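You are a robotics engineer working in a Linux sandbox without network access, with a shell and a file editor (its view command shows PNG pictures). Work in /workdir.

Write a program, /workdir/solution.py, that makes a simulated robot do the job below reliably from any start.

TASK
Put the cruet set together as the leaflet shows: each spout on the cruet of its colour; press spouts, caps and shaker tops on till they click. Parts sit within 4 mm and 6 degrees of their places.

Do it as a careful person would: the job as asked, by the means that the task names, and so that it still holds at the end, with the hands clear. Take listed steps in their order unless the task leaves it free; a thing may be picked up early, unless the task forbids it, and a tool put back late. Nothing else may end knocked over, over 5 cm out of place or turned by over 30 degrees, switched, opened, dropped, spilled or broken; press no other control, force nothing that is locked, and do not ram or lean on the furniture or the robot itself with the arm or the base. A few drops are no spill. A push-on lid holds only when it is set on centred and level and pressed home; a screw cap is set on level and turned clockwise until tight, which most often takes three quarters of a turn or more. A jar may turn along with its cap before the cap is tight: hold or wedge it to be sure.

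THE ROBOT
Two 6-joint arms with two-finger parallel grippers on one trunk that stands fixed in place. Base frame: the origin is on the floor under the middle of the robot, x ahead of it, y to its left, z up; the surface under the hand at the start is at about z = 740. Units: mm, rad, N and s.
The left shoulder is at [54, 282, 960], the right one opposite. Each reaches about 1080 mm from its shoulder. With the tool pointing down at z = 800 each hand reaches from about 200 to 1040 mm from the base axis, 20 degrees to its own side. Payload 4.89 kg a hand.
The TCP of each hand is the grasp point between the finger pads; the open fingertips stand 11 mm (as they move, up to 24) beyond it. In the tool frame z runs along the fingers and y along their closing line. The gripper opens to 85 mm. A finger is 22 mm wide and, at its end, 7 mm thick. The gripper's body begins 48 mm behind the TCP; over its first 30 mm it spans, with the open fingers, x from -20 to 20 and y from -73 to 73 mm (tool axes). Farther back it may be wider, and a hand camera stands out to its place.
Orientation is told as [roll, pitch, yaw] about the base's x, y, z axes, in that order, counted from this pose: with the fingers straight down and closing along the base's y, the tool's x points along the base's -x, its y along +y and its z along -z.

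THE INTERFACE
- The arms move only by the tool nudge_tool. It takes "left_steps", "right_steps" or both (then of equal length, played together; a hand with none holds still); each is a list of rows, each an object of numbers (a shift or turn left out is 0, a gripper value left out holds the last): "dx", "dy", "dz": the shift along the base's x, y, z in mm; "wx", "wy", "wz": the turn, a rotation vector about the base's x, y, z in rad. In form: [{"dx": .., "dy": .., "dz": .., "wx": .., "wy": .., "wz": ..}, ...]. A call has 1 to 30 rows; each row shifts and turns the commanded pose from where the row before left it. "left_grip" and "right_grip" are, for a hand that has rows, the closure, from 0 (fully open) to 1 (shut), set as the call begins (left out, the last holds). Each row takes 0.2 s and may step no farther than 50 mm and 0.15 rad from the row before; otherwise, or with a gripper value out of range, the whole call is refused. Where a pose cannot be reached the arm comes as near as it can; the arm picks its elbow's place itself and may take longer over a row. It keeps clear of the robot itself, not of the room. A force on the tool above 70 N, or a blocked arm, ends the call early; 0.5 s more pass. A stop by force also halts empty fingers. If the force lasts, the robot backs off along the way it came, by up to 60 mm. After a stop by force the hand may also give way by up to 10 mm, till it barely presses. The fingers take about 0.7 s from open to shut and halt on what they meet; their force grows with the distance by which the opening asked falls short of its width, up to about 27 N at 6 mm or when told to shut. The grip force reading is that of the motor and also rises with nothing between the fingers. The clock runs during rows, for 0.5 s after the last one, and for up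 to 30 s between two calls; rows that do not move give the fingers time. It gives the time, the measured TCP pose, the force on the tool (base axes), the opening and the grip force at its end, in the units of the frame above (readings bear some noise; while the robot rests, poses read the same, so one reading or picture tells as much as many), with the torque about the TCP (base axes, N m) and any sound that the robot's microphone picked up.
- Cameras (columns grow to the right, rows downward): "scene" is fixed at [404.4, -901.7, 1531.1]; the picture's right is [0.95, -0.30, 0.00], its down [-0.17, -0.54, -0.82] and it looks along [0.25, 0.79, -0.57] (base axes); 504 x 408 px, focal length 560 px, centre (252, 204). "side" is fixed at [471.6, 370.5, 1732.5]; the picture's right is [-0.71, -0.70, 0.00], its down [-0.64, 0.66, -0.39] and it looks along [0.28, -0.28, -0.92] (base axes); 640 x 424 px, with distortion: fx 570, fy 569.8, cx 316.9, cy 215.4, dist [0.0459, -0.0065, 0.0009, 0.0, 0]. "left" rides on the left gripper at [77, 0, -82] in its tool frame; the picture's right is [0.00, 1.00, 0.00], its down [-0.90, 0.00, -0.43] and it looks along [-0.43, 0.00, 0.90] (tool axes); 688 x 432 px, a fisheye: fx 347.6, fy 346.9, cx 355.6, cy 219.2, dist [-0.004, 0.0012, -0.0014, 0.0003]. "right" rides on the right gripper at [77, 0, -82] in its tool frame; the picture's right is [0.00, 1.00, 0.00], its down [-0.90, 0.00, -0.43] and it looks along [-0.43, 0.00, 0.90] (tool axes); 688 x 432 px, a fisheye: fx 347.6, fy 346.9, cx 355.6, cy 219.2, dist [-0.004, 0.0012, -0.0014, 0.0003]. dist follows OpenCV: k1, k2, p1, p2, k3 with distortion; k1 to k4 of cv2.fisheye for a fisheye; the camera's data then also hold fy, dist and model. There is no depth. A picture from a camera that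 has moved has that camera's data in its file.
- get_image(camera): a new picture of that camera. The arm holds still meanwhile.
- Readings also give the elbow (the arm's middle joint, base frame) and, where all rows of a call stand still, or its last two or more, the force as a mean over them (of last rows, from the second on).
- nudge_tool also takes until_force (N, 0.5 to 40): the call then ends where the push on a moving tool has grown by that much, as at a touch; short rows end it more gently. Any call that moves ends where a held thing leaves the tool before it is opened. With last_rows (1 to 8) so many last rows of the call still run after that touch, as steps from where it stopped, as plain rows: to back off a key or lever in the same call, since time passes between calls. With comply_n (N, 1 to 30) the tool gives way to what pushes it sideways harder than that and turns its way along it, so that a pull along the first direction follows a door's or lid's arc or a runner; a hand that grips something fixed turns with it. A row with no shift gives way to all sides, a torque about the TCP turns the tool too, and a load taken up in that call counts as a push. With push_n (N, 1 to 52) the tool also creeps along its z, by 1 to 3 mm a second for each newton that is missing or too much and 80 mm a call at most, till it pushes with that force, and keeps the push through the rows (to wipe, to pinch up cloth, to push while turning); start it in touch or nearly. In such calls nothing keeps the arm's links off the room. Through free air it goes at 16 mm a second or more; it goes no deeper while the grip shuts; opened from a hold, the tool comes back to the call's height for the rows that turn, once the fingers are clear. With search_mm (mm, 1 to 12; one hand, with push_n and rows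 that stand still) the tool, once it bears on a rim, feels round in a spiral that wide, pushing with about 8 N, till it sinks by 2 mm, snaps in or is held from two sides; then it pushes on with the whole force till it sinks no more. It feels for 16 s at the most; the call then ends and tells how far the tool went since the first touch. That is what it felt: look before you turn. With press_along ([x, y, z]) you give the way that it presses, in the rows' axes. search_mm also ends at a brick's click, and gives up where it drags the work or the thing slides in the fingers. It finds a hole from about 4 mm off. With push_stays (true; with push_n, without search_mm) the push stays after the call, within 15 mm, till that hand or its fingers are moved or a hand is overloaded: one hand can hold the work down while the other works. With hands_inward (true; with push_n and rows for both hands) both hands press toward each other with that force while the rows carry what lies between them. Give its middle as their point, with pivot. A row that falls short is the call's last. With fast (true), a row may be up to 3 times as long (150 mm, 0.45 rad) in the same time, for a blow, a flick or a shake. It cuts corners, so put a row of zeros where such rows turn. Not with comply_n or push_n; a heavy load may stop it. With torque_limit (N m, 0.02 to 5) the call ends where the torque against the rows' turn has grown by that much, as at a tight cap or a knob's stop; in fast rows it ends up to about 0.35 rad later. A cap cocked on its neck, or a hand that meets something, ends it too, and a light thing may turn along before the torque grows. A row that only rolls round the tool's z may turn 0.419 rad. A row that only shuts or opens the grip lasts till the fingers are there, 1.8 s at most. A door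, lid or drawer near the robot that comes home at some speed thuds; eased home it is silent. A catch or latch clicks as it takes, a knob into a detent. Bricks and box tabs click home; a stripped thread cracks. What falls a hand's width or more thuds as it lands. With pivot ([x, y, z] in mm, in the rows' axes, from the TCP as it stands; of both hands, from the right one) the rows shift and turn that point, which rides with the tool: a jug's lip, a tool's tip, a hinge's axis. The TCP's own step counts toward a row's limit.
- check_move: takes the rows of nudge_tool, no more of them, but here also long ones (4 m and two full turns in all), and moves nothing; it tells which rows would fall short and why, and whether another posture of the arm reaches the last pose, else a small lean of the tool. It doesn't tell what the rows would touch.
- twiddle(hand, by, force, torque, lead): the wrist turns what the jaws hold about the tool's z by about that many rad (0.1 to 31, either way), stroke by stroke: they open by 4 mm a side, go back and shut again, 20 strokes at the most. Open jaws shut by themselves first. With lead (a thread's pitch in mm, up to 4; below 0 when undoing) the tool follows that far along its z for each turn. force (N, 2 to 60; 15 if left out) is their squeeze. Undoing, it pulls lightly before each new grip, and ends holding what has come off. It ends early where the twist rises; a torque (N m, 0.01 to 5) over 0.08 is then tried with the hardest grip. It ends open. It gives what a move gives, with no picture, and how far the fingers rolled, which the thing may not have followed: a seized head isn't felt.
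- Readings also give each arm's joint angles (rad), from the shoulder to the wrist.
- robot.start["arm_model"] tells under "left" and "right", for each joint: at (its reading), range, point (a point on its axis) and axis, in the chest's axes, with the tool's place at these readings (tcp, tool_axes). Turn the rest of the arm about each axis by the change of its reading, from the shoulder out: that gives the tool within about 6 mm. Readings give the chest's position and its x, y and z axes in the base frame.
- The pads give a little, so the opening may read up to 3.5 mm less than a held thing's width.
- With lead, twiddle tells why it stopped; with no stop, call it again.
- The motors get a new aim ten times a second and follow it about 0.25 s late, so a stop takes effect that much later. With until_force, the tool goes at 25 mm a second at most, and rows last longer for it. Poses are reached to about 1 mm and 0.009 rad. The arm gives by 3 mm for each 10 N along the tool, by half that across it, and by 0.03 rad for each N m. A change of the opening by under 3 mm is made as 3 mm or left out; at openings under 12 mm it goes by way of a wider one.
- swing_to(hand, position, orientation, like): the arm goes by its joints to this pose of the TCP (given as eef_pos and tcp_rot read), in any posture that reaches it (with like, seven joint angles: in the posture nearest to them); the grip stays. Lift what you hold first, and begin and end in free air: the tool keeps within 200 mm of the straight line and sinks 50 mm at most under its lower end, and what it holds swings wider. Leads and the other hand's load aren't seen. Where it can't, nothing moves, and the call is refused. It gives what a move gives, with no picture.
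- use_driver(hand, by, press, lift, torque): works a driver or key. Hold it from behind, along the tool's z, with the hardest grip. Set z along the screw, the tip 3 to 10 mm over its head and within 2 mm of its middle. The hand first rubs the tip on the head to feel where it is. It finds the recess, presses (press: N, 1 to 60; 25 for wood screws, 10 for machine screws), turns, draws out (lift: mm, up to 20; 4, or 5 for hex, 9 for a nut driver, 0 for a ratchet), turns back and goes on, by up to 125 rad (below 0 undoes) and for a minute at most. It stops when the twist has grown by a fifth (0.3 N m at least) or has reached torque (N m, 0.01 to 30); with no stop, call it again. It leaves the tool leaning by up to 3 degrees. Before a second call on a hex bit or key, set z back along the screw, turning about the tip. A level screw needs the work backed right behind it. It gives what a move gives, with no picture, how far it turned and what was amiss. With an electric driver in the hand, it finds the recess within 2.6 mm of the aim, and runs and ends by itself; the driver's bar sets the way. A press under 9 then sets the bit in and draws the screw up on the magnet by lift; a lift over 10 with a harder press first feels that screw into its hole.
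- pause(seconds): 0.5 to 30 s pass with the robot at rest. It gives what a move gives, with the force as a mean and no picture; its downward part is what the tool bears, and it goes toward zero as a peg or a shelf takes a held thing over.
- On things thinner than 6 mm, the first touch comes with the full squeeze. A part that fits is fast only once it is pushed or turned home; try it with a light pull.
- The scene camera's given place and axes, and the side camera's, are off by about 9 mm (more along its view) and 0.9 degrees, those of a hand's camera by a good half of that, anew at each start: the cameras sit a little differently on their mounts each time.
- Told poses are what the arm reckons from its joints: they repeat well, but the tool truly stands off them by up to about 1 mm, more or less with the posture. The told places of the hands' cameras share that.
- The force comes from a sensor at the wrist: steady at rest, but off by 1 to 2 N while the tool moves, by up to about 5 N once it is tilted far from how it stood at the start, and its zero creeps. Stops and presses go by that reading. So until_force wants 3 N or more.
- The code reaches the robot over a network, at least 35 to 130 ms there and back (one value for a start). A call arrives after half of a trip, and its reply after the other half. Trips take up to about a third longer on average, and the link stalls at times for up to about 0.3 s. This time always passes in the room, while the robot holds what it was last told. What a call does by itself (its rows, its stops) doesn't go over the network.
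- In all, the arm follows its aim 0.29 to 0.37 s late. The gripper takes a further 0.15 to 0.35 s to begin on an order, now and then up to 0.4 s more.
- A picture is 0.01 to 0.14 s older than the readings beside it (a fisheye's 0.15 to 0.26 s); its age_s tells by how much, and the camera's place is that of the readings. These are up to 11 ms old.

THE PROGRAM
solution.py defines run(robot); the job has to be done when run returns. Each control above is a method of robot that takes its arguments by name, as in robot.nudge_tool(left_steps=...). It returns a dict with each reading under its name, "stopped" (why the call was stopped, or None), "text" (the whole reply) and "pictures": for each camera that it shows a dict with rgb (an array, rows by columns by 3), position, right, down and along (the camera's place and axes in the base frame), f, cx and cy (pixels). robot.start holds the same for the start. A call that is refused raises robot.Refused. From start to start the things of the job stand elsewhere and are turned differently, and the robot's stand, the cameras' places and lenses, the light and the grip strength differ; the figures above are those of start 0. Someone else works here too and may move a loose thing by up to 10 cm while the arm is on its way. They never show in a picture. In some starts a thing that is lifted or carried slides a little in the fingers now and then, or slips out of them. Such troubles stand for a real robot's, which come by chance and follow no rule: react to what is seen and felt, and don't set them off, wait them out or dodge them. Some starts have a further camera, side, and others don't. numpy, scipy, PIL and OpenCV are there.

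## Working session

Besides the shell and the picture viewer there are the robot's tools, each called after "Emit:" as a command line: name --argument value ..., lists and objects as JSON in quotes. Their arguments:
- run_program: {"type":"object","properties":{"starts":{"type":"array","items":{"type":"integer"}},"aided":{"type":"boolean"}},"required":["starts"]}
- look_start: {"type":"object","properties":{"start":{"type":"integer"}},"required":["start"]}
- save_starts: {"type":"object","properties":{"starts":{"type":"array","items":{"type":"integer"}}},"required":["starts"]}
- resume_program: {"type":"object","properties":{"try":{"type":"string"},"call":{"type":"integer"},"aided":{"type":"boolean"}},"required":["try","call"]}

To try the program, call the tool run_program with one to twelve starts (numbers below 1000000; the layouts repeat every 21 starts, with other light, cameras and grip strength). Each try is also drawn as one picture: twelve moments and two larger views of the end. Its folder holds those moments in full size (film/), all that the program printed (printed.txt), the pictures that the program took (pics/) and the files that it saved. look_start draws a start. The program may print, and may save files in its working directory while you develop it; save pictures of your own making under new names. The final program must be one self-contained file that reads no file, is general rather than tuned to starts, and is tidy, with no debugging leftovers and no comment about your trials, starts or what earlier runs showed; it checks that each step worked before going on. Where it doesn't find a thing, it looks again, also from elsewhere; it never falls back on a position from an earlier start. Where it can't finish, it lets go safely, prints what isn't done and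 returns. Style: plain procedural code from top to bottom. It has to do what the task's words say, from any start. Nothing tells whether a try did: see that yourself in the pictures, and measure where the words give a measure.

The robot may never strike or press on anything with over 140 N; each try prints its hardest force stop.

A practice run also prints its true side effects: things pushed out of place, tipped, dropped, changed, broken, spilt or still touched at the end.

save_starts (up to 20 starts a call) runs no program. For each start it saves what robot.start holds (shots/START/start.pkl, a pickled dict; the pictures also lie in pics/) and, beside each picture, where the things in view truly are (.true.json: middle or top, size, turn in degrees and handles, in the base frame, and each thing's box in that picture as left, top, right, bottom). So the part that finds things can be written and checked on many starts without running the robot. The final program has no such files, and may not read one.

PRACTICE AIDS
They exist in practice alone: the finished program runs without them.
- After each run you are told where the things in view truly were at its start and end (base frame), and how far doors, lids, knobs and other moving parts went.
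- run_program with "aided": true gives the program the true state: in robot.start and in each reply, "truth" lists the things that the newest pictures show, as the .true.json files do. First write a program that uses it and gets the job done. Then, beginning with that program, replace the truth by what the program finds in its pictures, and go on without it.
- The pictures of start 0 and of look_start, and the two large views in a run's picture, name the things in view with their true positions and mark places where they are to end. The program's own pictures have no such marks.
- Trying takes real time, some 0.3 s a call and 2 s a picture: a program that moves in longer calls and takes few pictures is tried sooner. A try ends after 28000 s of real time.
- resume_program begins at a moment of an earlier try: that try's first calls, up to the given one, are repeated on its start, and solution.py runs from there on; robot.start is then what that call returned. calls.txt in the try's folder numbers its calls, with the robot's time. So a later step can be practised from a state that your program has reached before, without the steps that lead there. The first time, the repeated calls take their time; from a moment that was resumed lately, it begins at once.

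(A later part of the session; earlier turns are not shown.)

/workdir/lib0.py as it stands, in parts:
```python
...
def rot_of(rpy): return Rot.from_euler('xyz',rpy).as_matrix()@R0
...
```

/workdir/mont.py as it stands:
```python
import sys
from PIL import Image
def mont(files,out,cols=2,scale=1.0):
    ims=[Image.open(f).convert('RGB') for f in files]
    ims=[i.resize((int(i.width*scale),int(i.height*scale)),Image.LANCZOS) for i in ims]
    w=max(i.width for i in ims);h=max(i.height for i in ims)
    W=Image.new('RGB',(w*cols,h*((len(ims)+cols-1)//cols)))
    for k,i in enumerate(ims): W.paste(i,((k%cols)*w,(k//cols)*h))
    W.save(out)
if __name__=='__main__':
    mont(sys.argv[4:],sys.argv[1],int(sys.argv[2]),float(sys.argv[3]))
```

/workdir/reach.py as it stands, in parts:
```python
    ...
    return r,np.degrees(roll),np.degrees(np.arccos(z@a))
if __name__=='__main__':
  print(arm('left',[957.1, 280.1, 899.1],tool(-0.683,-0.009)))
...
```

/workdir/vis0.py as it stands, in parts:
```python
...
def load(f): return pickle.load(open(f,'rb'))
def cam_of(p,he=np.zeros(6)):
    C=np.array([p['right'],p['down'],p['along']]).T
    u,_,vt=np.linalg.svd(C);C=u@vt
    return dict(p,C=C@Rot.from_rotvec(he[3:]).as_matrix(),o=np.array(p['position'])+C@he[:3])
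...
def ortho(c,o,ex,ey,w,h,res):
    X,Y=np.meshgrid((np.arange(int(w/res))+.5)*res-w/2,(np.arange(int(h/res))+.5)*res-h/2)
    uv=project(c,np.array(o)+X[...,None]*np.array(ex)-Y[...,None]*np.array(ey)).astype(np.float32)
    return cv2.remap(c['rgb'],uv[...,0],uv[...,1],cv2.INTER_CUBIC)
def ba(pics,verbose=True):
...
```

```bash
cd /workdir
python3 - <<'E'
from vis0 import *
from lib0 import rot_of
D='runs/005_start0/'
pics=[load(D+f'c{i}.pkl') for i in range(9)]
for p in pics:
    l=p['last'];R=rot_of(l['left_tcp_rot']);C=np.array([p['right'],p['down'],p['along']]).T
    print(np.round(R.T@(p['position']-l['left_eef_pos']),1),np.round(Rot.from_matrix(R.T@C).as_euler('xyz',degrees=True),2))
he=ba(pics); np.save('he0.npy',he)
ba(pics[1:],True)
ba([pics[i] for i in (0,1,3,5,6,8)],True)
E
cd runs/005_start0; python3 ../../mont.py ../../v/b.png 3 1 s0.png s1.png d0.png d1.png d2.png d3.png d4.png b1.png b2.png b3.png b4.png b5.png
```

```text
[ 77.6   0.6 -81.8] [-2.554e+01 -3.000e-02  8.997e+01]
[ 77.7  -0.7 -82.2] [-2.547e+01 -1.000e-02  9.001e+01]
[ 77.8   0.1 -82.1] [-2.553e+01  4.000e-02  9.001e+01]
[ 77.2   0.7 -82.2] [-25.5    0.    89.97]
[ 76.5   0.7 -82.2] [-2.544e+01  3.000e-02  9.002e+01]
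[ 76.   -0.  -82.1] [-2.552e+01 -1.000e-02  9.004e+01]
[ 77.    0.8 -82.2] [-2.546e+01 -4.000e-02  9.000e+01]
[ 77.3   0.4 -82.4] [-25.42   0.    90.02]
[ 77.7   0.5 -82.1] [-2.548e+01  1.000e-02  9.001e+01]
8788 med 0.17652613095540226 he [ -1.03   1.21 -10.27] [ 0.353 -0.258 -0.028]
(1, 0, 109, -0.03) (2, 0, 127, -0.12) (2, 1, 379, 0.16) (3, 0, 147, 0.09) (3, 1, 297, 0.14) (3, 2, 413, 0.03) (4, 0, 88, -0.03) (4, 1, 238, -0.02) (4, 2, 228, -0.17) (4, 3, 280, -0.25) (5, 0, 93, 0.18) (5, 1, 312, -0.07) (5, 2, 305, 0.03) (5, 3, 296, 0.08) (5, 4, 258, 0.29) (6, 0, 166, -0.09) (6, 1, 159, 0.01) (6, 2, 241, -0.14) (6, 3, 348, -0.06) (6, 4, 169, -0.23) (6, 5, 168, -0.04) (7, 0, 139, -0.22) (7, 1, 206, -0.03) (7, 2, 333, -0.21) (7, 3, 235, -0.03) (7, 4, 109, -0.25) (7, 5, 164, -0.1) (7, 6, 286, 0.05) (8, 0, 114, 0.13) (8, 1, 418, -0.1) (8, 2, 477, -0.01) (8, 3, 414, 0.16) (8, 4, 237, 0.06) (8, 5, 348, 0.09) (8, 6, 226, -0.03) (8, 7, 261, -0.14) 
7805 med 0.1652980651493325 he [ -0.81   1.43 -10.22] [ 0.397 -0.315  0.005]
(1, 0, 379, 0.15) (2, 0, 297, 0.13) (2, 1, 413, 0.04) (3, 0, 238, -0.0) (3, 1, 228, -0.16) (3, 2, 280, -0.24) (4, 0, 312, -0.05) (4, 1, 305, 0.03) (4, 2, 296, 0.07) (4, 3, 258, 0.3) (5, 0, 159, -0.02) (5, 1, 241, -0.18) (5, 2, 348, -0.07) (5, 3, 169, -0.21) (5, 4, 168, -0.03) (6, 0, 206, 0.0) (6, 1, 333, -0.16) (6, 2, 235, 0.01) (6, 3, 109, -0.21) (6, 4, 164, -0.05) (6, 5, 286, 0.02) (7, 0, 418, -0.07) (7, 1, 477, -0.0) (7, 2, 414, 0.15) (7, 3, 237, 0.02) (7, 4, 348, 0.07) (7, 5, 226, -0.07) (7, 6, 261, -0.09) 
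3615 med 0.14549105969089263 he [ -1.15   1.19 -11.44] [ 0.306 -0.226 -0.03 ]
(1, 0, 109, -0.05) (2, 0, 147, 0.02) (2, 1, 297, 0.11) (3, 0, 93, 0.03) (3, 1, 312, -0.09) (3, 2, 296, 0.06) (4, 0, 166, 0.01) (4, 1, 159, -0.1) (4, 2, 348, 0.02) (4, 3, 168, 0.04) (5, 0, 114, 0.06) (5, 1, 418, -0.02) (5, 2, 414, 0.11) (5, 3, 348, -0.02) (5, 4, 226, -0.05) 
```

View /workdir/v/b.png

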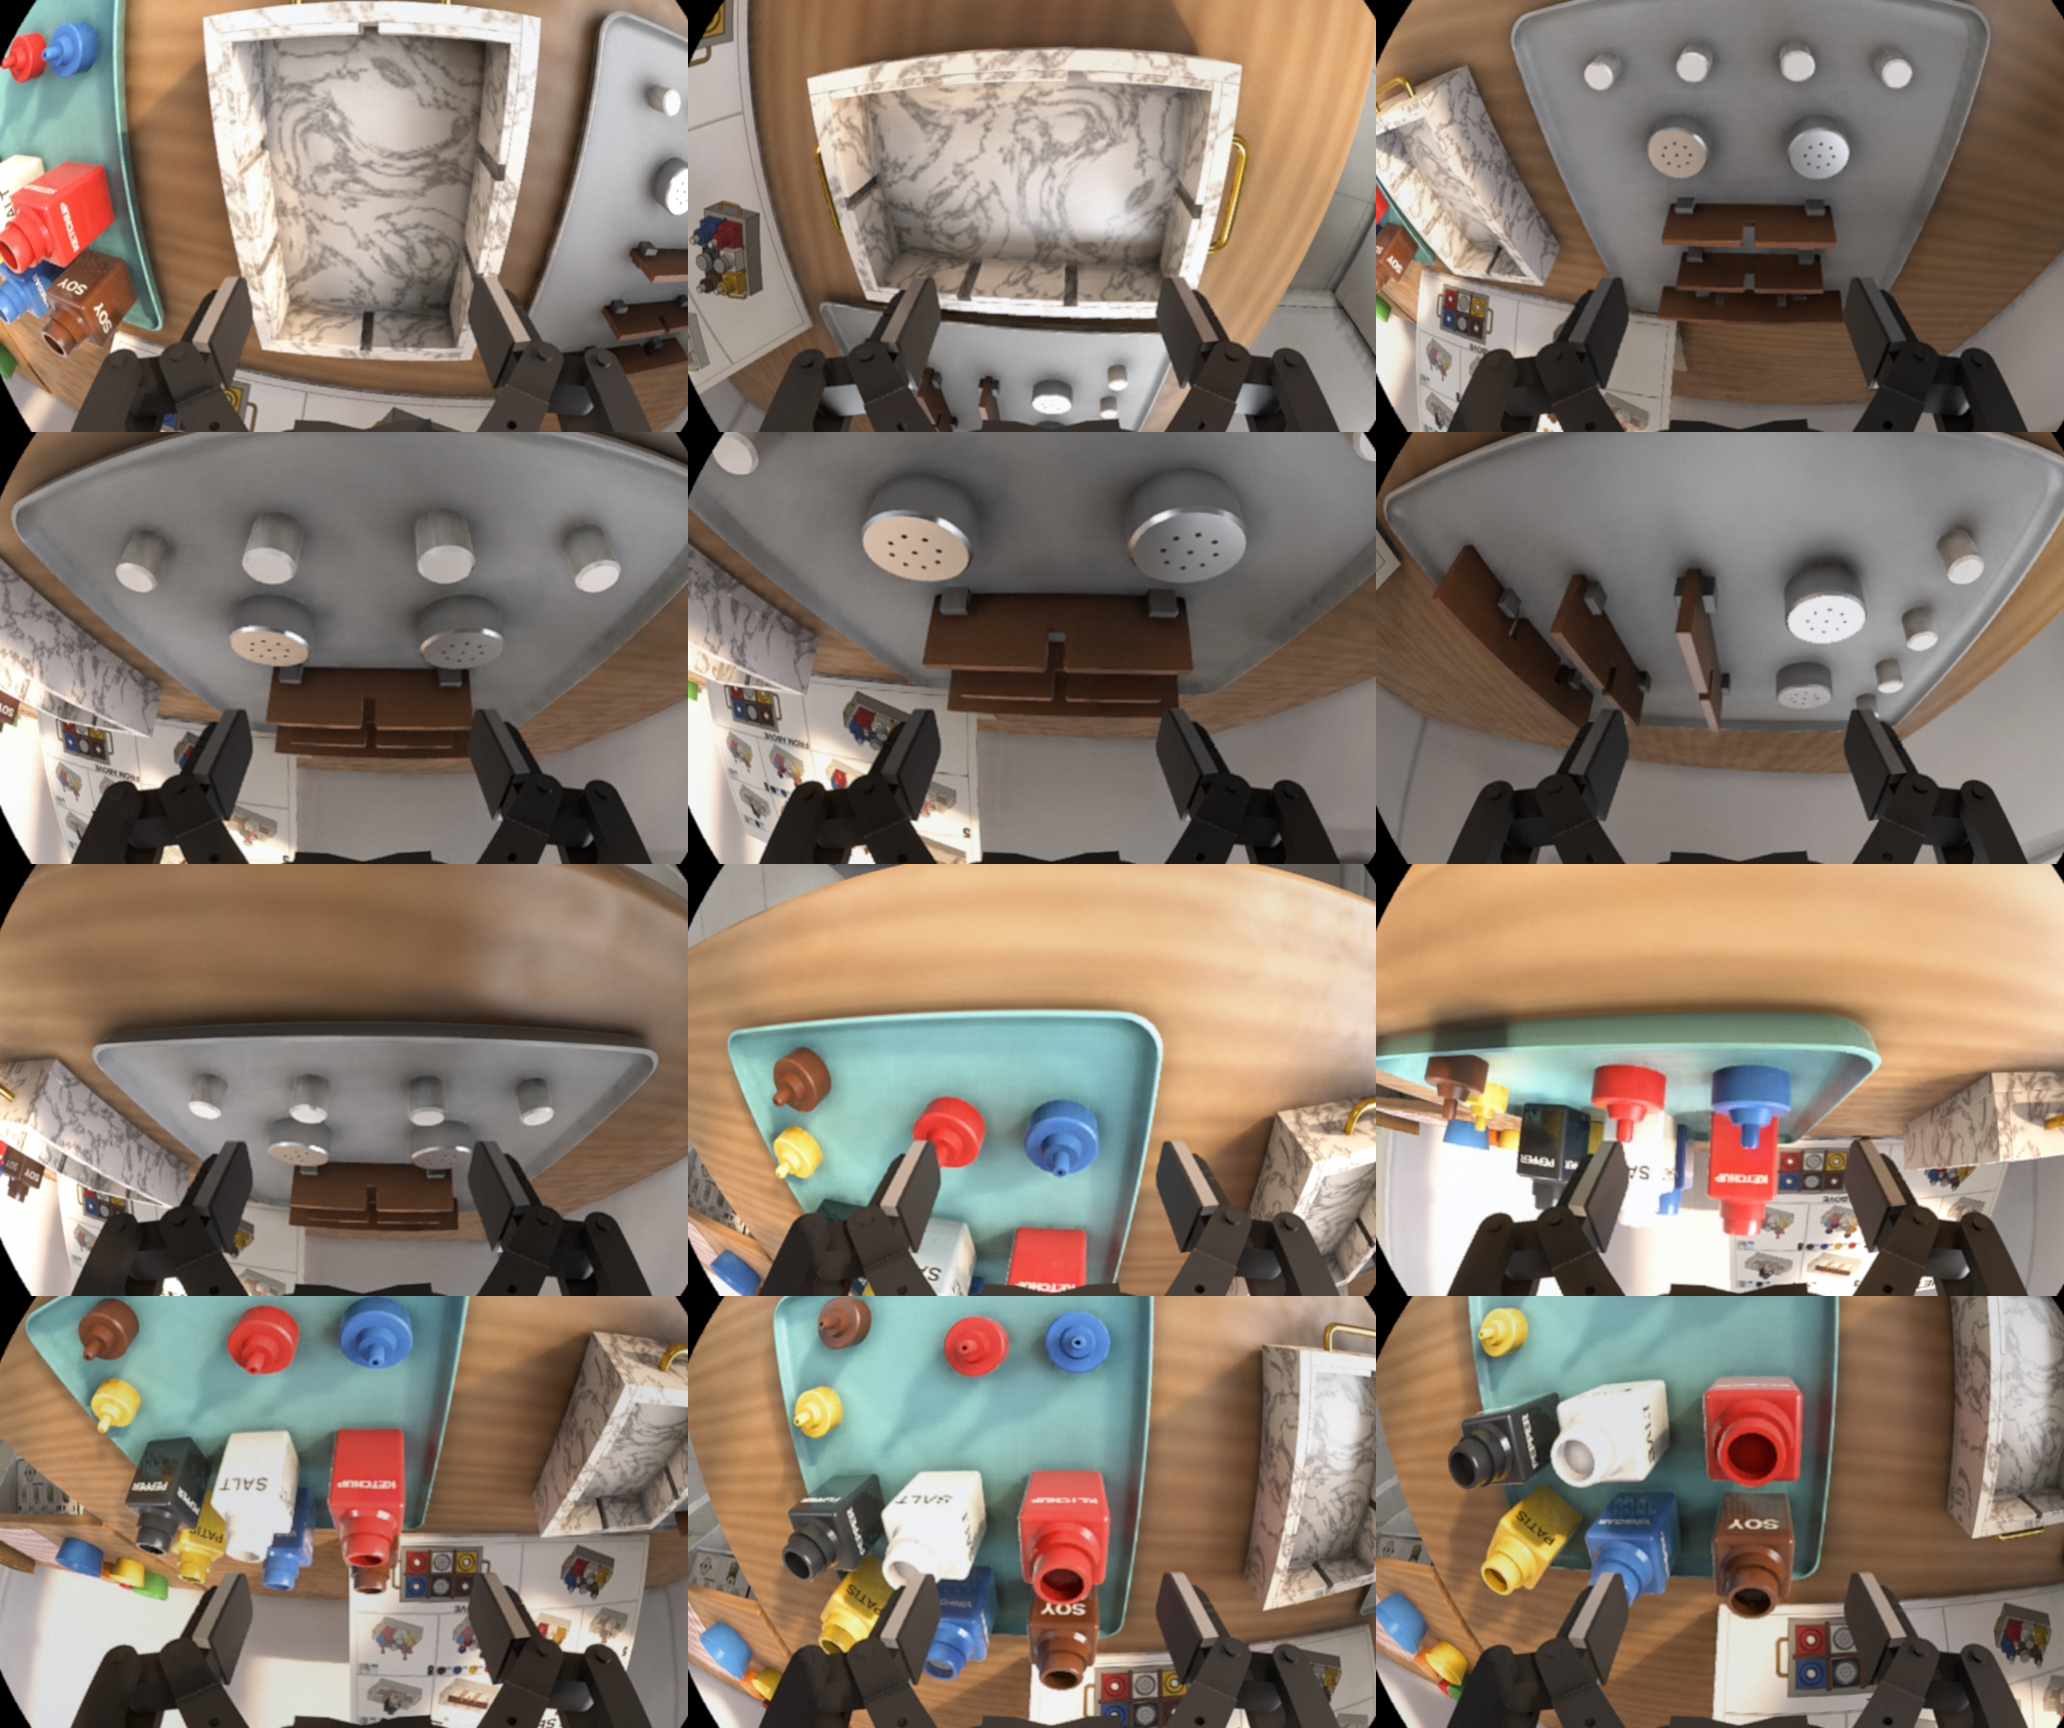

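```bash
cd /workdir; cat > meas.py <<'E'
from vis0 import *
D='runs/005_start0/';he=np.load('he0.npy')
def grid(im,w,h,res,z0=0,step=5):
    im=np.ascontiguousarray(im)
    for x in np.arange(-(w//2//step)*step,w/2,step):
        u=int(round((x+w/2)/res-.5));cv2.line(im,(u,0),(u,14 if x%10==0 else 7),(255,0,255),1);cv2.line(im,(u,im.shape[0]-8),(u,im.shape[0]),(255,0,255),1)
        if x%10==0: cv2.putText(im,str(int(x)),(u-8,26),0,.35,(255,0,255))
    for y in np.arange(np.ceil((z0-h/2)/step)*step,z0+h/2,step):
        v=int(round((z0+h/2-y)/res-.5));cv2.line(im,(0,v),(14 if y%10==0 else 7,v),(255,0,255),1);cv2.line(im,(im.shape[1]-8,v),(im.shape[1],v),(255,0,255),1)
        if y%10==0: cv2.putText(im,str(int(y)),(16,v+4),0,.35,(255,0,255))
    return im
def side(name,p,w,h,res,ex=None):
    c=cam_of(load(D+name+'.pkl'),he);d=np.array(p)-c['o'];d[2]=0;d/=np.linalg.norm(d)
    ex=np.array([d[1],-d[0],0]) if ex is None else ex
    print(name,'elev',np.degrees(np.arctan2(c['o'][2]-p[2],np.hypot(*(c['o']-p)[:2]))))
    return grid(ortho(c,p,ex,[0,0,1],w,h,res),w,h,res,p[2]-744)
def top(name,p,w,h,res,a=0):
    c=cam_of(load(D+name+'.pkl'),he)
    return grid(ortho(c,p,[np.cos(a),np.sin(a),0],[-np.sin(a),np.cos(a),0],w,h,res),w,h,res)
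if __name__=='__main__':
    a=np.radians(-129);e=np.array([np.cos(a),np.sin(a),0]);n=np.array([-e[1],e[0],0])
    r1=np.hstack([side('b2',[602,10,764],60,60,.125),top('b4',[602,10,776],60,60,.125),top('b4',[602,10,758],60,60,.125),top('b5',[670,-70,832],60,60,.125,np.radians(-136))])
    r2=np.hstack([side('b2',[670,-70,814],60,60,.125),side('b3',[670,-70,814],60,60,.125),top('b5',[670,-70,809],60,60,.125,np.radians(-136)),side('d4',[905,352,754],60,60,.125)])
    r3=np.hstack([side('d2',np.array([974,265,761])-n*3,120,60,.125,e),top('d0',np.array([974,265,760])-n*52+e*35,60,60,.125,a),side('d2',np.array([974,265,754])-n*52+e*35,60,60,.125)])
    cv2.imwrite('v/a.png',np.vstack([r1,r2,r3])[:,:,::-1])
E
python3 meas.py
```

```text
b2 elev 9.070890827572224
b2 elev -5.726069382985688
b3 elev 23.265405448763946
d4 elev 28.29603703197608
d2 elev 24.68732301158183
d2 elev 36.19412406705947
```

View /workdir/v/a.png

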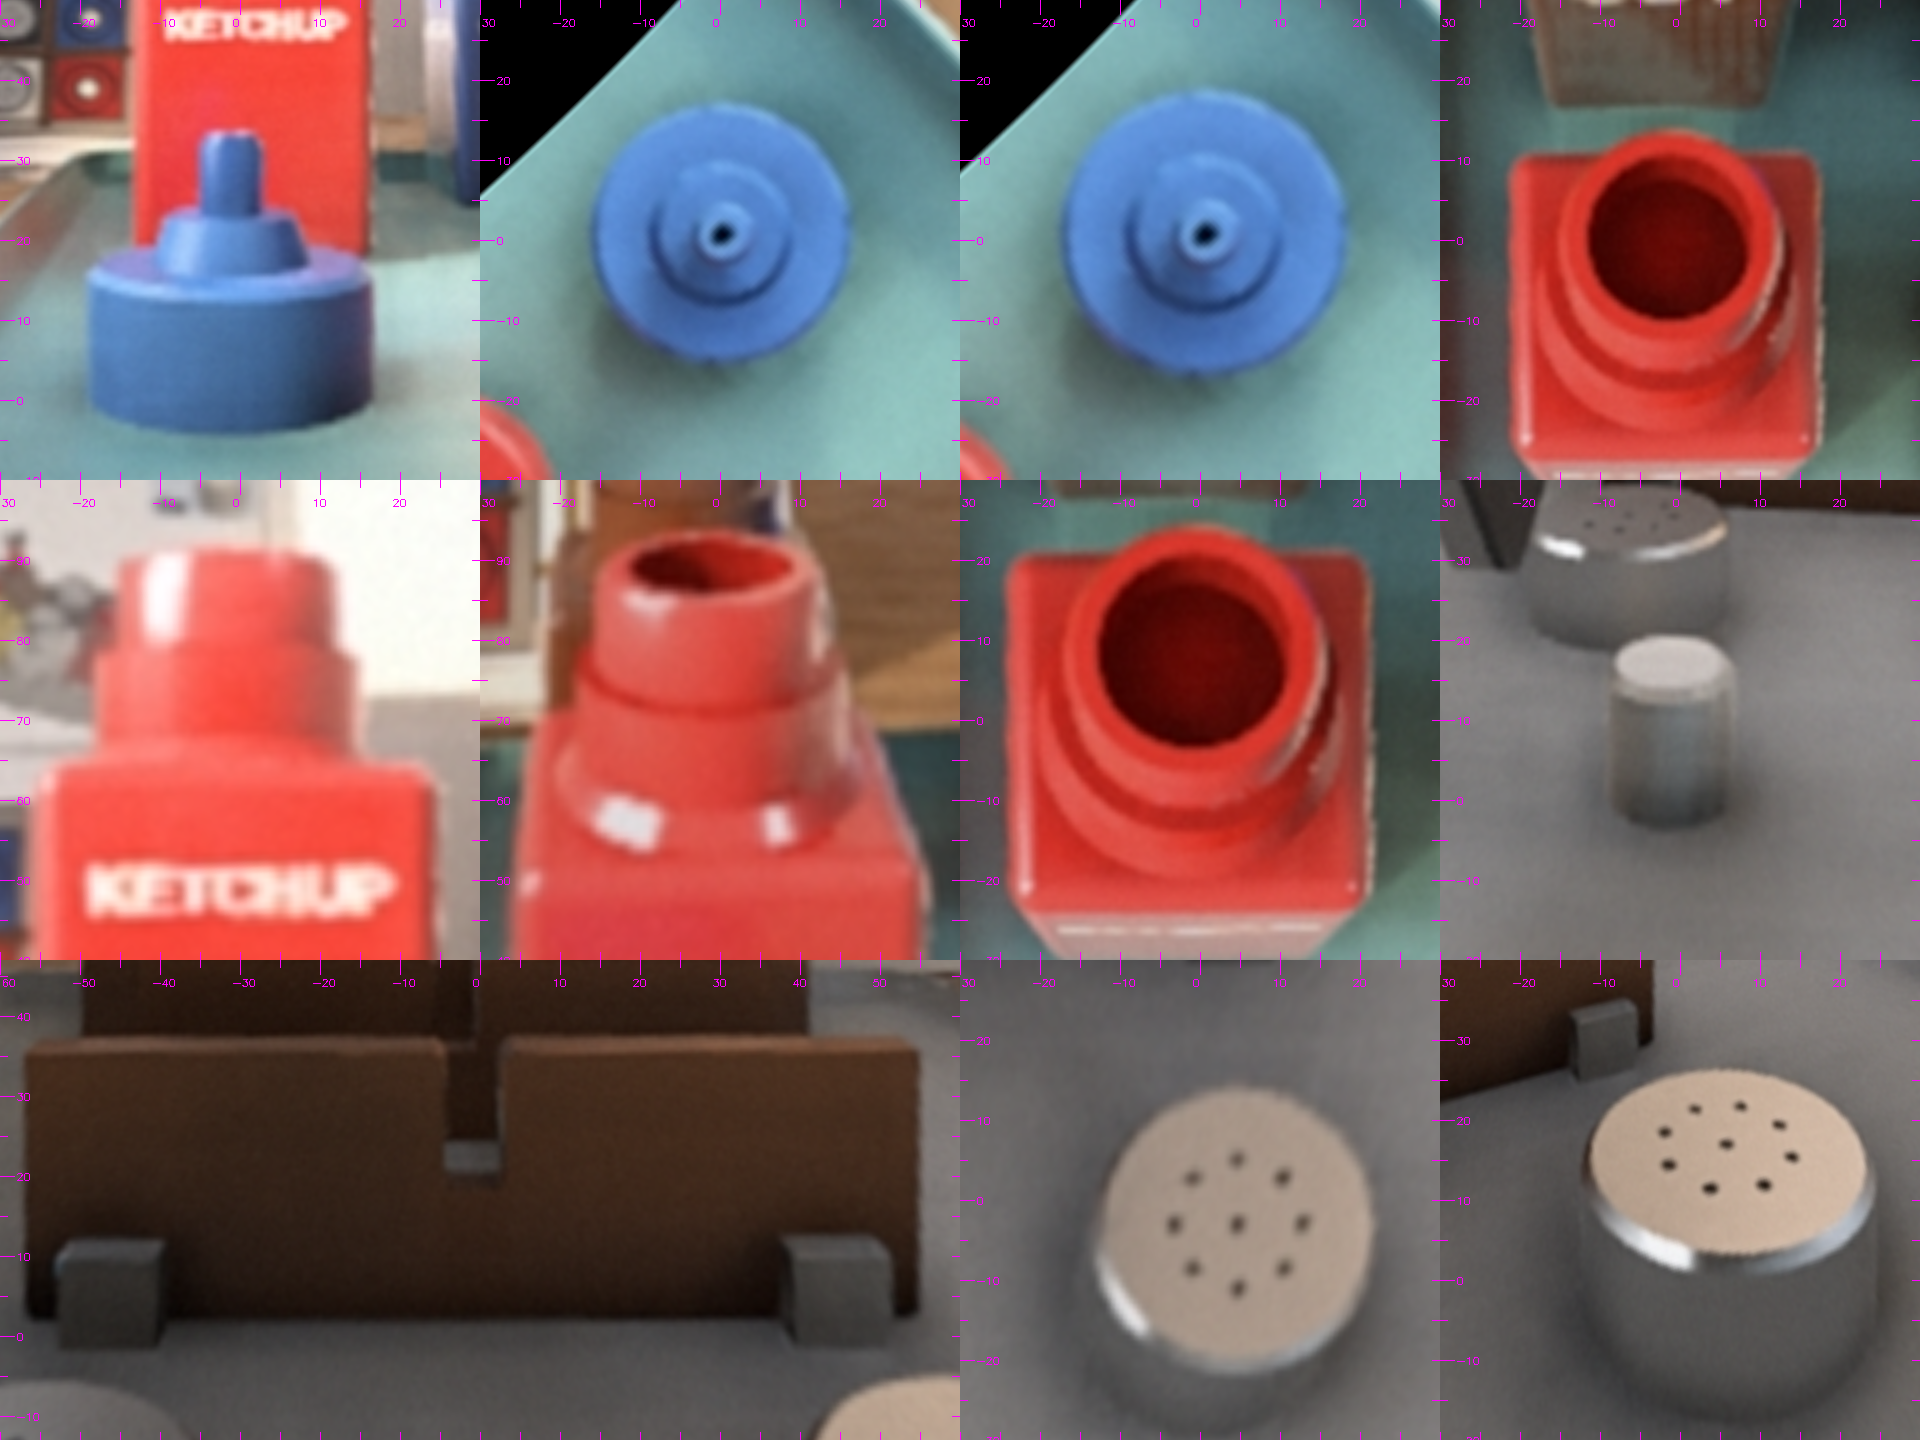

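```bash
cd /workdir
mkdir -p src; cat > src/a_head.py <<'E'
"""Puts the cruet set together in the order of its leaflet, with one arm and that arm's hand camera."""
import cv2
import numpy as np
from scipy.optimize import least_squares
from scipy.spatial.transform import Rotation

# Heights in the base frame (mm).
TABLE = 740.0
TRAY_FLOOR = TABLE + 4
STAND_FLOOR = TABLE + 6
STAND_RIM = TABLE + 46

# A shape is a stack of solids (foot, top, half length, half width) over the middle of its foot, and a list of
# lines (height, half length, half width) drawn on it. Without a half width they are round.
SHAPES = {
    'stand': ([(0, 46, 93, 65)], [(46, 81, 53)]),
    'short': ([(0, 34, 56, 3)], []),
    'long': ([(0, 34, 84, 3)], []),
    'bottle': ([(0, 62.5, 23.2, 23.2), (62.5, 76, 16.5, None), (76, 88, 14, None)], [(88, 10, None)]),
    'spout': ([(0, 15.6, 18, None), (15.6, 22, 8.5, None), (22, 32, 4, None)], []),
    'top': ([(0, 14.6, 18, None)], [(16, 16.6, None)]),
    'cap': ([(0, 15, 8, None)], [(16, 7, None)]),
}

UP = np.array([0.0, 0.0, 1.0])
POINTING_DOWN = np.diag([-1.0, 1.0, -1.0])
CAMERA_PLACE = np.array([77.0, 0.0, -82.0])
CAMERA_AXES = Rotation.from_euler('xz', [-25.47, 90], degrees=True).as_matrix()

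state = {}


def turn(vector):
    return Rotation.from_rotvec(vector).as_matrix()


def spin(yaw):
    return turn([0, 0, yaw])


def heading(yaw):
    return np.array([np.cos(yaw), np.sin(yaw), 0.0])


def yaw_of(axes):
    return np.arctan2(axes[1, 0], axes[0, 0])


def tool_axes(yaw, pitch=0.0, roll=0.0):
    return Rotation.from_euler('xyz', [roll, pitch, yaw]).as_matrix() @ POINTING_DOWN


def at_height(point, z):
    return np.array([point[0], point[1], z], float)


def apart(a, b):
    return np.hypot(a[0] - b[0], a[1] - b[1])


def fingertip(opening):
    """How far the fingertips stand beyond the TCP."""
    return np.interp(opening, [0, 9, 17, 34, 43, 51, 69, 85], [24, 24.6, 24.4, 23.3, 22.4, 20.8, 17, 11])

E
cat > src/b_vision.py <<'E'

# ---------------------------------------------------------------- pictures

def make_view(picture, tcp, opening):
    """A hand camera's picture together with the pose of the tool that it was taken from."""
    told = np.array([picture['right'], picture['down'], picture['along']]).T
    view = dict(picture, tcp=np.array(tcp, float), tool=Rotation.from_matrix(told).as_matrix() @ CAMERA_AXES.T)
    view['image'] = cv2.GaussianBlur(picture['rgb'].astype(np.float32), (0, 0), 0.7)
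    view['opening'] = opening
    return mounted(view, state['mount'])


def mounted(view, mount):
    """The view with the camera's shift and turn on its mount taken into account."""
    return dict(view, eye=view['tcp'] + view['tool'] @ (CAMERA_PLACE + CAMERA_AXES @ mount[:3]),
                axes=view['tool'] @ CAMERA_AXES @ turn(mount[3:]))


def project(view, points):
    seen = (points - view['eye']) @ view['axes']
    radius = np.hypot(seen[..., 0], seen[..., 1]) + 1e-9
    angle = np.arctan2(radius, seen[..., 2])
    scale = angle * np.polyval([*view['dist'][3::-1], 1], angle ** 2) / radius
    return seen[..., :2] * scale[..., None] * [view['f'], view['fy']] + [view['cx'], view['cy']]


def sample(image, pixels):
    flat = pixels.reshape(-1, 2).astype(np.float32)
    grid = np.resize(flat, (len(flat) // 1000 + 1, 1000, 2))
    values = cv2.remap(image, grid, None, cv2.INTER_LINEAR)
    return values.reshape(-1, *image.shape[2:])[:len(flat)].reshape(*pixels.shape[:-1], *image.shape[2:])


def clear_mask(view):
    """1 where the picture shows the room, 0 on its border, outside the lens and on the robot's own fingers."""
    if 'clear' not in view:
        rows, columns = view['rgb'].shape[:2]
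        mask = np.zeros((rows, columns), np.uint8)
        cv2.circle(mask, (int(view['cx']), int(view['cy'])), int(view['f'] * 1.02), 1, -1)
        mask[:4] = mask[-4:] = 0
        mask[:, :4] = mask[:, -4:] = 0
        gap, tip = view['opening'] / 2, fingertip(view['opening'])
        for side in (-1, 1):
            for half, inner, outer, back, front in ((12, gap - 0.5, gap + 9, tip - 40, tip + 1),
                                                    (15, gap + 4, gap + 32, tip - 60, tip - 30),
                                                    (21, min(gap + 2, 25), gap + 36, -60, tip - 44)):
                corners = np.array([[x, side * y, z] for x in (-half, half) for y in (inner, outer)
                                    for z in (back, front)])
                pixels = project(view, view['tcp'] + corners @ view['tool'].T)
                cv2.fillConvexPoly(mask, cv2.convexHull(np.round(pixels).astype(np.int32)), 0)
        view['clear'] = mask.astype(np.float32)
    return view['clear']


# ---------------------------------------------------------------- fitting shapes to edges

def ring(z, a, b, step):
    """Points round a level circle or rectangle, and the direction of the line at each."""
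    if b is None:
        angles = np.linspace(0, 2 * np.pi, max(16, int(2 * np.pi * a / step)), endpoint=False)
        c, s = np.cos(angles), np.sin(angles)
        return np.c_[a * c, a * s, 0 * c + z], np.c_[-s, c, 0 * c]
    corners = np.array([[a, -b, z], [a, b, z], [-a, b, z], [-a, -b, z], [a, -b, z]], float)
    return joined([segment(p, q, step) for p, q in zip(corners, corners[1:])])


def segment(p, q, step):
    length = np.linalg.norm(q - p)
    along = np.linspace(min(2.5, length / 3), length - min(2.5, length / 3), max(2, int(length / step)))
    way = (q - p) / length
    return p + along[:, None] * way, np.tile(way, (len(along), 1))


def joined(pieces):
    return np.vstack([p for p, _ in pieces]), np.vstack([t for _, t in pieces])


def inside(shape, points, margin=0.0):
    x, y, z = np.abs(points[..., 0]), np.abs(points[..., 1]), points[..., 2]
    found = np.zeros(x.shape, bool)
    for foot, top, a, b in SHAPES[shape][0]:
        across = np.hypot(x, y) < a + margin if b is None else (x < a + margin) & (y < b + margin)
        found |= across & (z > foot - margin) & (z < top + margin)
    return found


def hidden(shape, points, eye, margin):
    """Which of the points the shape hides from the eye, all in the shape's own frame."""
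    rays = (eye - points) / np.linalg.norm(eye - points, axis=1)[:, None]
    steps = np.r_[1:12:1.5, 12:130:3]
    return inside(shape, points[:, None] + rays[:, None] * steps[:, None], margin).any(1)


def outline(view, shape, place, axes, others=(), step=2.0):
    """The shape's edges that the view can show: points and directions in the shape's own frame."""
    eye = (view['eye'] - place) @ axes
    solids, lines = SHAPES[shape]
    pieces = [ring(*line, step) for line in lines]
    for foot, top, a, b in solids:
        pieces.append(ring(top, a, b, step))
        if foot == 0:
            pieces.append(ring(foot, a, b, step))
        if b is not None:
            feet = [(x, y) for x in (-a, a) for y in (-b, b)]
        elif np.hypot(*eye[:2]) > a:
            bearing, wide = np.arctan2(eye[1], eye[0]), np.arccos(a / np.hypot(*eye[:2]))
            feet = [a * heading(bearing + side * wide)[:2] for side in (-1, 1)]
        else:
            feet = []
        slant = np.hypot(*eye[:2]) / np.linalg.norm(eye)
        if slant > 0.2:
            pieces += [segment(np.r_[xy, foot], np.r_[xy, top], step / slant) for xy in feet]
    points, ways = joined(pieces)
    keep = ~hidden(shape, points, eye, -0.15)
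    world = place + points @ axes.T
    for other in others:
        if apart(other['place'], place) < 250:
            keep &= ~hidden(other['shape'], (world - other['place']) @ other['axes'],
                            (view['eye'] - other['place']) @ other['axes'], 1.0)
    keep &= sample(clear_mask(view), project(view, world)) > 0.99
    return points[keep], ways[keep]


def pixels_and_normals(view, points, ways):
    pixels = project(view, points)
    along = project(view, points + 0.3 * ways) - pixels
    along /= np.linalg.norm(along, axis=-1, keepdims=True) + 1e-9
    return pixels, along[..., ::-1] * [1, -1]


def edge_strength(before, after):
    """From 0 to 1: how clear a step between two colours is."""
    step = np.linalg.norm(after - before, axis=-1) / (8 + 0.04 * np.linalg.norm(after + before, axis=-1))
    return step / (1 + step)


def nearest_edges(view, points, ways, reach):
    """For each point of an outline the best edge within reach (pixels): its pixel, normal and strength."""
    pixels, normals = pixels_and_normals(view, points, ways)
    offsets = np.arange(-reach - 1, reach + 1.01, 0.5)
    line = pixels[:, None] + offsets[:, None] * normals[:, None]
    along = (normals[:, ::-1] * [1, -1])[:, None]
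    profile = sum(sample(view['image'], line + k * along) for k in (-1.2, 0, 1.2)) / 3
    slope = np.linalg.norm(profile[:, 2:] - profile[:, :-2], axis=2)
    peaks = (slope[:, 1:-1] >= slope[:, :-2]) & (slope[:, 1:-1] >= slope[:, 2:])
    strength = edge_strength(profile[:, :-4], profile[:, 4:]) * peaks
    best = np.argmax(strength * np.exp(-(offsets[2:-2] / reach) ** 2), axis=1)
    each = np.arange(len(points))
    a, b, c = (slope[each, best + k] for k in range(3))
    shift = offsets[best + 2] + 0.5 * np.clip((a - c) / (2 * (a - 2 * b + c) - 1e-6), -0.5, 0.5)
    return pixels + shift[:, None] * normals, normals, strength[each, best]


def edge_score(view, points, ways, gap=1.0):
    """The mean strength of the edges right under an outline (or under each of a stack of outlines)."""
    pixels, normals = pixels_and_normals(view, points, ways)
    along = normals[..., ::-1] * [1, -1]
    image = view['image']
    across = edge_strength(sample(image, pixels - gap * normals), sample(image, pixels + gap * normals))
    grain = edge_strength(sample(image, pixels - gap * along), sample(image, pixels + gap * along))
    return ((across - grain) * sample(clear_mask(view), pixels)).mean(-1)


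def fit(view, shape, place, axes, spread, others=(), frame=np.eye(3), reaches=(4, 2.5, 1.5)):
    """Lays the shape onto the picture's edges. spread: how far it may shift along and turn about the frame's axes."""
    spread = np.array(spread, float)
    free = spread > 0

    def posed(x):
        change = np.zeros(6)
        change[free] = x * spread[free]
        return place + frame @ change[:3], turn(frame @ change[3:]) @ axes

    x = np.zeros(free.sum())
    for reach in reaches:
        p, r = posed(x)
        points, ways = outline(view, shape, p, r, others)
        if len(points) < 12:
            return dict(shape=shape, place=p, axes=r, score=0.0, count=len(points))
        edges, normals, strength = nearest_edges(view, p + points @ r.T, ways @ r.T, reach)
        for _ in range(4):
            def misses(y):
                q, s = posed(y)
                return ((project(view, q + points @ s.T) - edges) * normals).sum(1)
            now = misses(x)
            slopes = np.array([misses(x + 1e-3 * e) - now for e in np.eye(len(x))]).T / 1e-3
            weights = strength ** 2 / (1 + (now / (0.3 * reach)) ** 2)
            x = x - np.linalg.solve(slopes.T * weights @ slopes + np.eye(len(x)), slopes.T * weights @ now + x)
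    p, r = posed(x)
    return dict(shape=shape, place=p, axes=r, count=len(points),
                score=float(edge_score(view, p + points @ r.T, ways @ r.T)))


def search(view, shape, place, axes, radius, step, yaws=(0.0,), others=()):
    """The pose near this one, shifted and turned on the level, whose outline lies best on the edges."""
    grid = np.arange(-int(radius / step), int(radius / step) + 1) * step
    shifts = np.array([[x, y, 0] for x in grid for y in grid if np.hypot(x, y) <= radius + 1e-6])
    gap = max(1.0, 0.7 * step * view['f'] / np.linalg.norm(view['eye'] - place))
    best = (-1.0, place, axes)
    for yaw in yaws:
        r = spin(yaw) @ axes
        points, ways = outline(view, shape, place, r, others, step=max(3.0, SHAPES[shape][0][0][2] / 10))
        if len(points) >= 12:
            scores = edge_score(view, place + shifts[:, None] + points @ r.T, ways @ r.T, gap)
            if scores.max() > best[0]:
                best = (scores.max(), place + shifts[scores.argmax()], r)
    return best[1:]


def fit_mount(views, stand):
    """The camera's shift and turn on its mount, from views of the stand. Also gives the median miss in pixels."""
    x = np.r_[state['mount'], np.zeros(4)]
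    spread = np.r_[4, 4, 8, 0.01, 0.01, 0.01, 30, 30, 1, 0.3]

    def posed(y):
        return stand['place'] + y[6:9], spin(y[9]) @ stand['axes']

    outlines = []
    for view in views:
        points, ways = outline(view, 'stand', *search(view, 'stand', stand['place'], stand['axes'], 0, 1))
        own = fit(view, 'stand', *search(view, 'stand', stand['place'], stand['axes'], 14, 2, [-0.03, 0, 0.03]),
                  [5, 5, 10, 0.02, 0.02, 0.05], reaches=(6, 4, 2.5, 1.5))
        points, ways = outline(view, 'stand', own['place'], own['axes'])
        found = nearest_edges(view, own['place'] + points @ own['axes'].T, ways @ own['axes'].T, 1.5)
        outlines.append((points, *found))

    def misses(y):
        p, r = posed(y)
        return np.concatenate([((project(mounted(view, y[:6]), p + points @ r.T) - edges) * normals).sum(1) * strength
                               for view, (points, edges, normals, strength) in zip(views, outlines)] + [y / spread])

    for scale in (5, 0.5):
        x = least_squares(misses, x, x_scale=spread, loss='soft_l1', f_scale=scale).x
    return x[:6], posed(x), np.median(np.abs(misses(x)))

E
cat > dev.py <<'E'
import glob,pickle,json,os,numpy as np,cv2
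def source(): return ''.join(open(f).read() for f in sorted(glob.glob('/workdir/src/*.py')))
G={'__name__':'sol'}
exec(compile(source(),'sol','exec'),G)
globals().update({k:v for k,v in G.items() if not k.startswith('__')})
state['mount']=np.zeros(6)
def oldview(f):
    p=pickle.load(open(f,'rb'));l=p['last']
    return make_view({k:v for k,v in p.items() if k not in('last','reply')},l['left_eef_pos'],l['left_gripper_width'])
def draw(view,things,scale=2,mask=False,crop=None):
    im=cv2.resize(view['rgb'],None,fx=scale,fy=scale,interpolation=cv2.INTER_CUBIC)
    if mask:
        m=cv2.resize(clear_mask(view),None,fx=scale,fy=scale)>.5
        cs,_=cv2.findContours(m.astype(np.uint8),cv2.RETR_LIST,cv2.CHAIN_APPROX_NONE);cv2.drawContours(im,cs,-1,(0,255,0),1)
    for t in things:
        pts,_=outline(view,t['shape'],t['place'],t['axes'])
        for u in project(view,t['place']+pts@t['axes'].T): cv2.circle(im,tuple(np.round(((u+.5)*scale-.5)*16).astype(int)),14,(255,0,255),-1,cv2.LINE_AA,4)
    if crop is not None:
        c=np.round(project(view,crop[0])*scale).astype(int);h=crop[1]*scale
        im=cv2.getRectSubPix(im,(2*h,2*h),(float(c[0]),float(c[1])))
    return im
def sheet(ims,cols,out='/workdir/v/a.png'):
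    h=max(i.shape[0] for i in ims);w=max(i.shape[1] for i in ims)
    W=np.zeros((h*((len(ims)+cols-1)//cols),w*cols,3),np.uint8)
    for k,i in enumerate(ims): W[k//cols*h:k//cols*h+i.shape[0],k%cols*w:k%cols*w+i.shape[1]]=i
    cv2.imwrite(out,W[:,:,::-1])
E
python3 - <<'E'
from dev import *
import time
np.set_printoptions(precision=2,suppress=True,linewidth=150)
for D,c,a in (('runs/003_start6/',[863,18,740],-137),('runs/005_start0/',[794,96,740],143)):
    state['mount']=np.zeros(6)
    views=[oldview(D+f'c{i}.pkl') for i in range(9)]
    st=dict(place=np.array(c,float),axes=spin(np.radians(a)))
    for sel in (range(9),range(1,9),(1,3,5,6),(2,4,6,7),(1,2,3,4,5)):
        t=time.time();m,(p,r),res=fit_mount([views[i] for i in sel],st)
        print(list(sel),m[:3],np.degrees(m[3:]),p,round(np.degrees(yaw_of(r)),2),round(res,3),round(time.time()-t,1))
    m,(p,r),res=fit_mount(views[1:],st);state['mount']=m;np.save(D+'mount.npy',m)
    for i in range(9):
        v=mounted(views[i],m);f=fit(v,'stand',p,r,[5,5,0,0,0,.05]);g=fit(v,'stand',p,r,[5,5,5,0,0,.05])
        print(i,f['place']-p,round(np.degrees(yaw_of(f['axes'])),2),round(f['score'],2),g['place']-p)
state['mount']=np.load('runs/003_start6/mount.npy')
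sheet([draw(oldview(f'runs/003_start6/g{g}.pkl'),[],1,True) for g in (0,0.4,0.6,0.9)],2)
E
```

```text
[0, 1, 2, 3, 4, 5, 6, 7, 8] [2.45 6.31 7.02] [ 0.22  0.38 -0.24] [862.05  17.21 739.98] -137.07 0.236 0.4
[1, 2, 3, 4, 5, 6, 7, 8] [3.03 6.05 7.14] [ 0.17  0.24 -0.24] [862.04  17.19 739.88] -137.11 0.229 0.3
[1, 3, 5, 6] [3.03 5.83 7.5 ] [0.16 0.17 0.08] [861.99  17.   739.54] -137.52 0.19 0.2
[2, 4, 6, 7] [4.08 6.38 6.94] [ 0.23  0.03 -0.25] [861.92  17.25 739.99] -137.17 0.251 0.2
[1, 2, 3, 4, 5] [3.53 5.95 7.15] [0.15 0.05 0.14] [861.93  16.93 739.99] -137.46 0.181 0.2
0 [-0.28 -0.68  0.  ] -137.14 0.44 [-0.4  -0.62  0.36]
1 [0.2  0.02 0.  ] -137.38 0.49 [0.2  0.03 0.03]
2 [-0.01 -0.06  0.  ] -137.07 0.46 [-0.14  0.05  0.43]
3 [0.12 0.03 0.  ] -136.83 0.49 [0.05 0.08 0.21]
4 [0.09 0.13 0.  ] -136.81 0.51 [0.09 0.13 0.01]
5 [-0.11  0.04  0.  ] -137.11 0.51 [-0.11  0.03  0.05]
6 [-0.3  -0.25  0.  ] -137.4 0.45 [-0.31 -0.24  0.03]
7 [-0.69  0.56  0.  ] -137.46 0.44 [-0.73  0.57  0.06]
8 [-0.16 -0.47  0.  ] -136.83 0.39 [-0.76 -0.06  0.71]
[0, 1, 2, 3, 4, 5, 6, 7, 8] [-0.77 -1.43 -6.54] [-0.02 -0.22 -0.41] [795.5   95.9  738.93] 143.04 0.401 0.4
[1, 2, 3, 4, 5, 6, 7, 8] [-1.68 -1.89 -5.96] [-0.07  0.04 -0.53] [795.51  95.94 738.49] 143.27 0.478 0.4
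[1, 3, 5, 6] [-4.99 -3.66 10.29] [ 1.15  1.8  -5.6 ] [798.45  94.26 725.94] 148.48 0.578 0.2
[2, 4, 6, 7] [-5.07 -1.61 -5.15] [ 0.24  0.89 -1.05] [795.    96.52 736.35] 144.02 0.304 0.2
[1, 2, 3, 4, 5] [ 0.63 -1.61  0.26] [ 0.5  -0.11 -0.91] [797.65  93.99 739.78] 143.46 0.677 0.2
0 [0.63 0.57 0.  ] 143.19 0.44 [ 0.85  0.48 -0.53]
1 [ 0.45 -0.74  0.  ] 143.17 0.4 [-0.67 -0.37 -2.54]
2 [ 0.09 -0.12  0.  ] 143.26 0.4 [ 0.15  0.16 -2.  ]
3 [-0.65 -0.11  0.  ] 143.37 0.39 [ 0.05  0.84 -2.03]
4 [0.11 0.37 0.  ] 143.24 0.43 [-0.43  1.35 -2.4 ]
5 [ 0.24 -0.02  0.  ] 143.24 0.37 [-1.3   1.16 -2.38]
6 [ 0.5  -0.35  0.  ] 143.44 0.37 [ 1.63 -0.09 -1.42]
7 [-0.85  0.33  0.  ] 143.32 0.42 [-0.21 -0.   -1.59]
8 [-0.88  0.36  0.  ] 143.32 0.38 [-1.06  1.16 -2.22]
```

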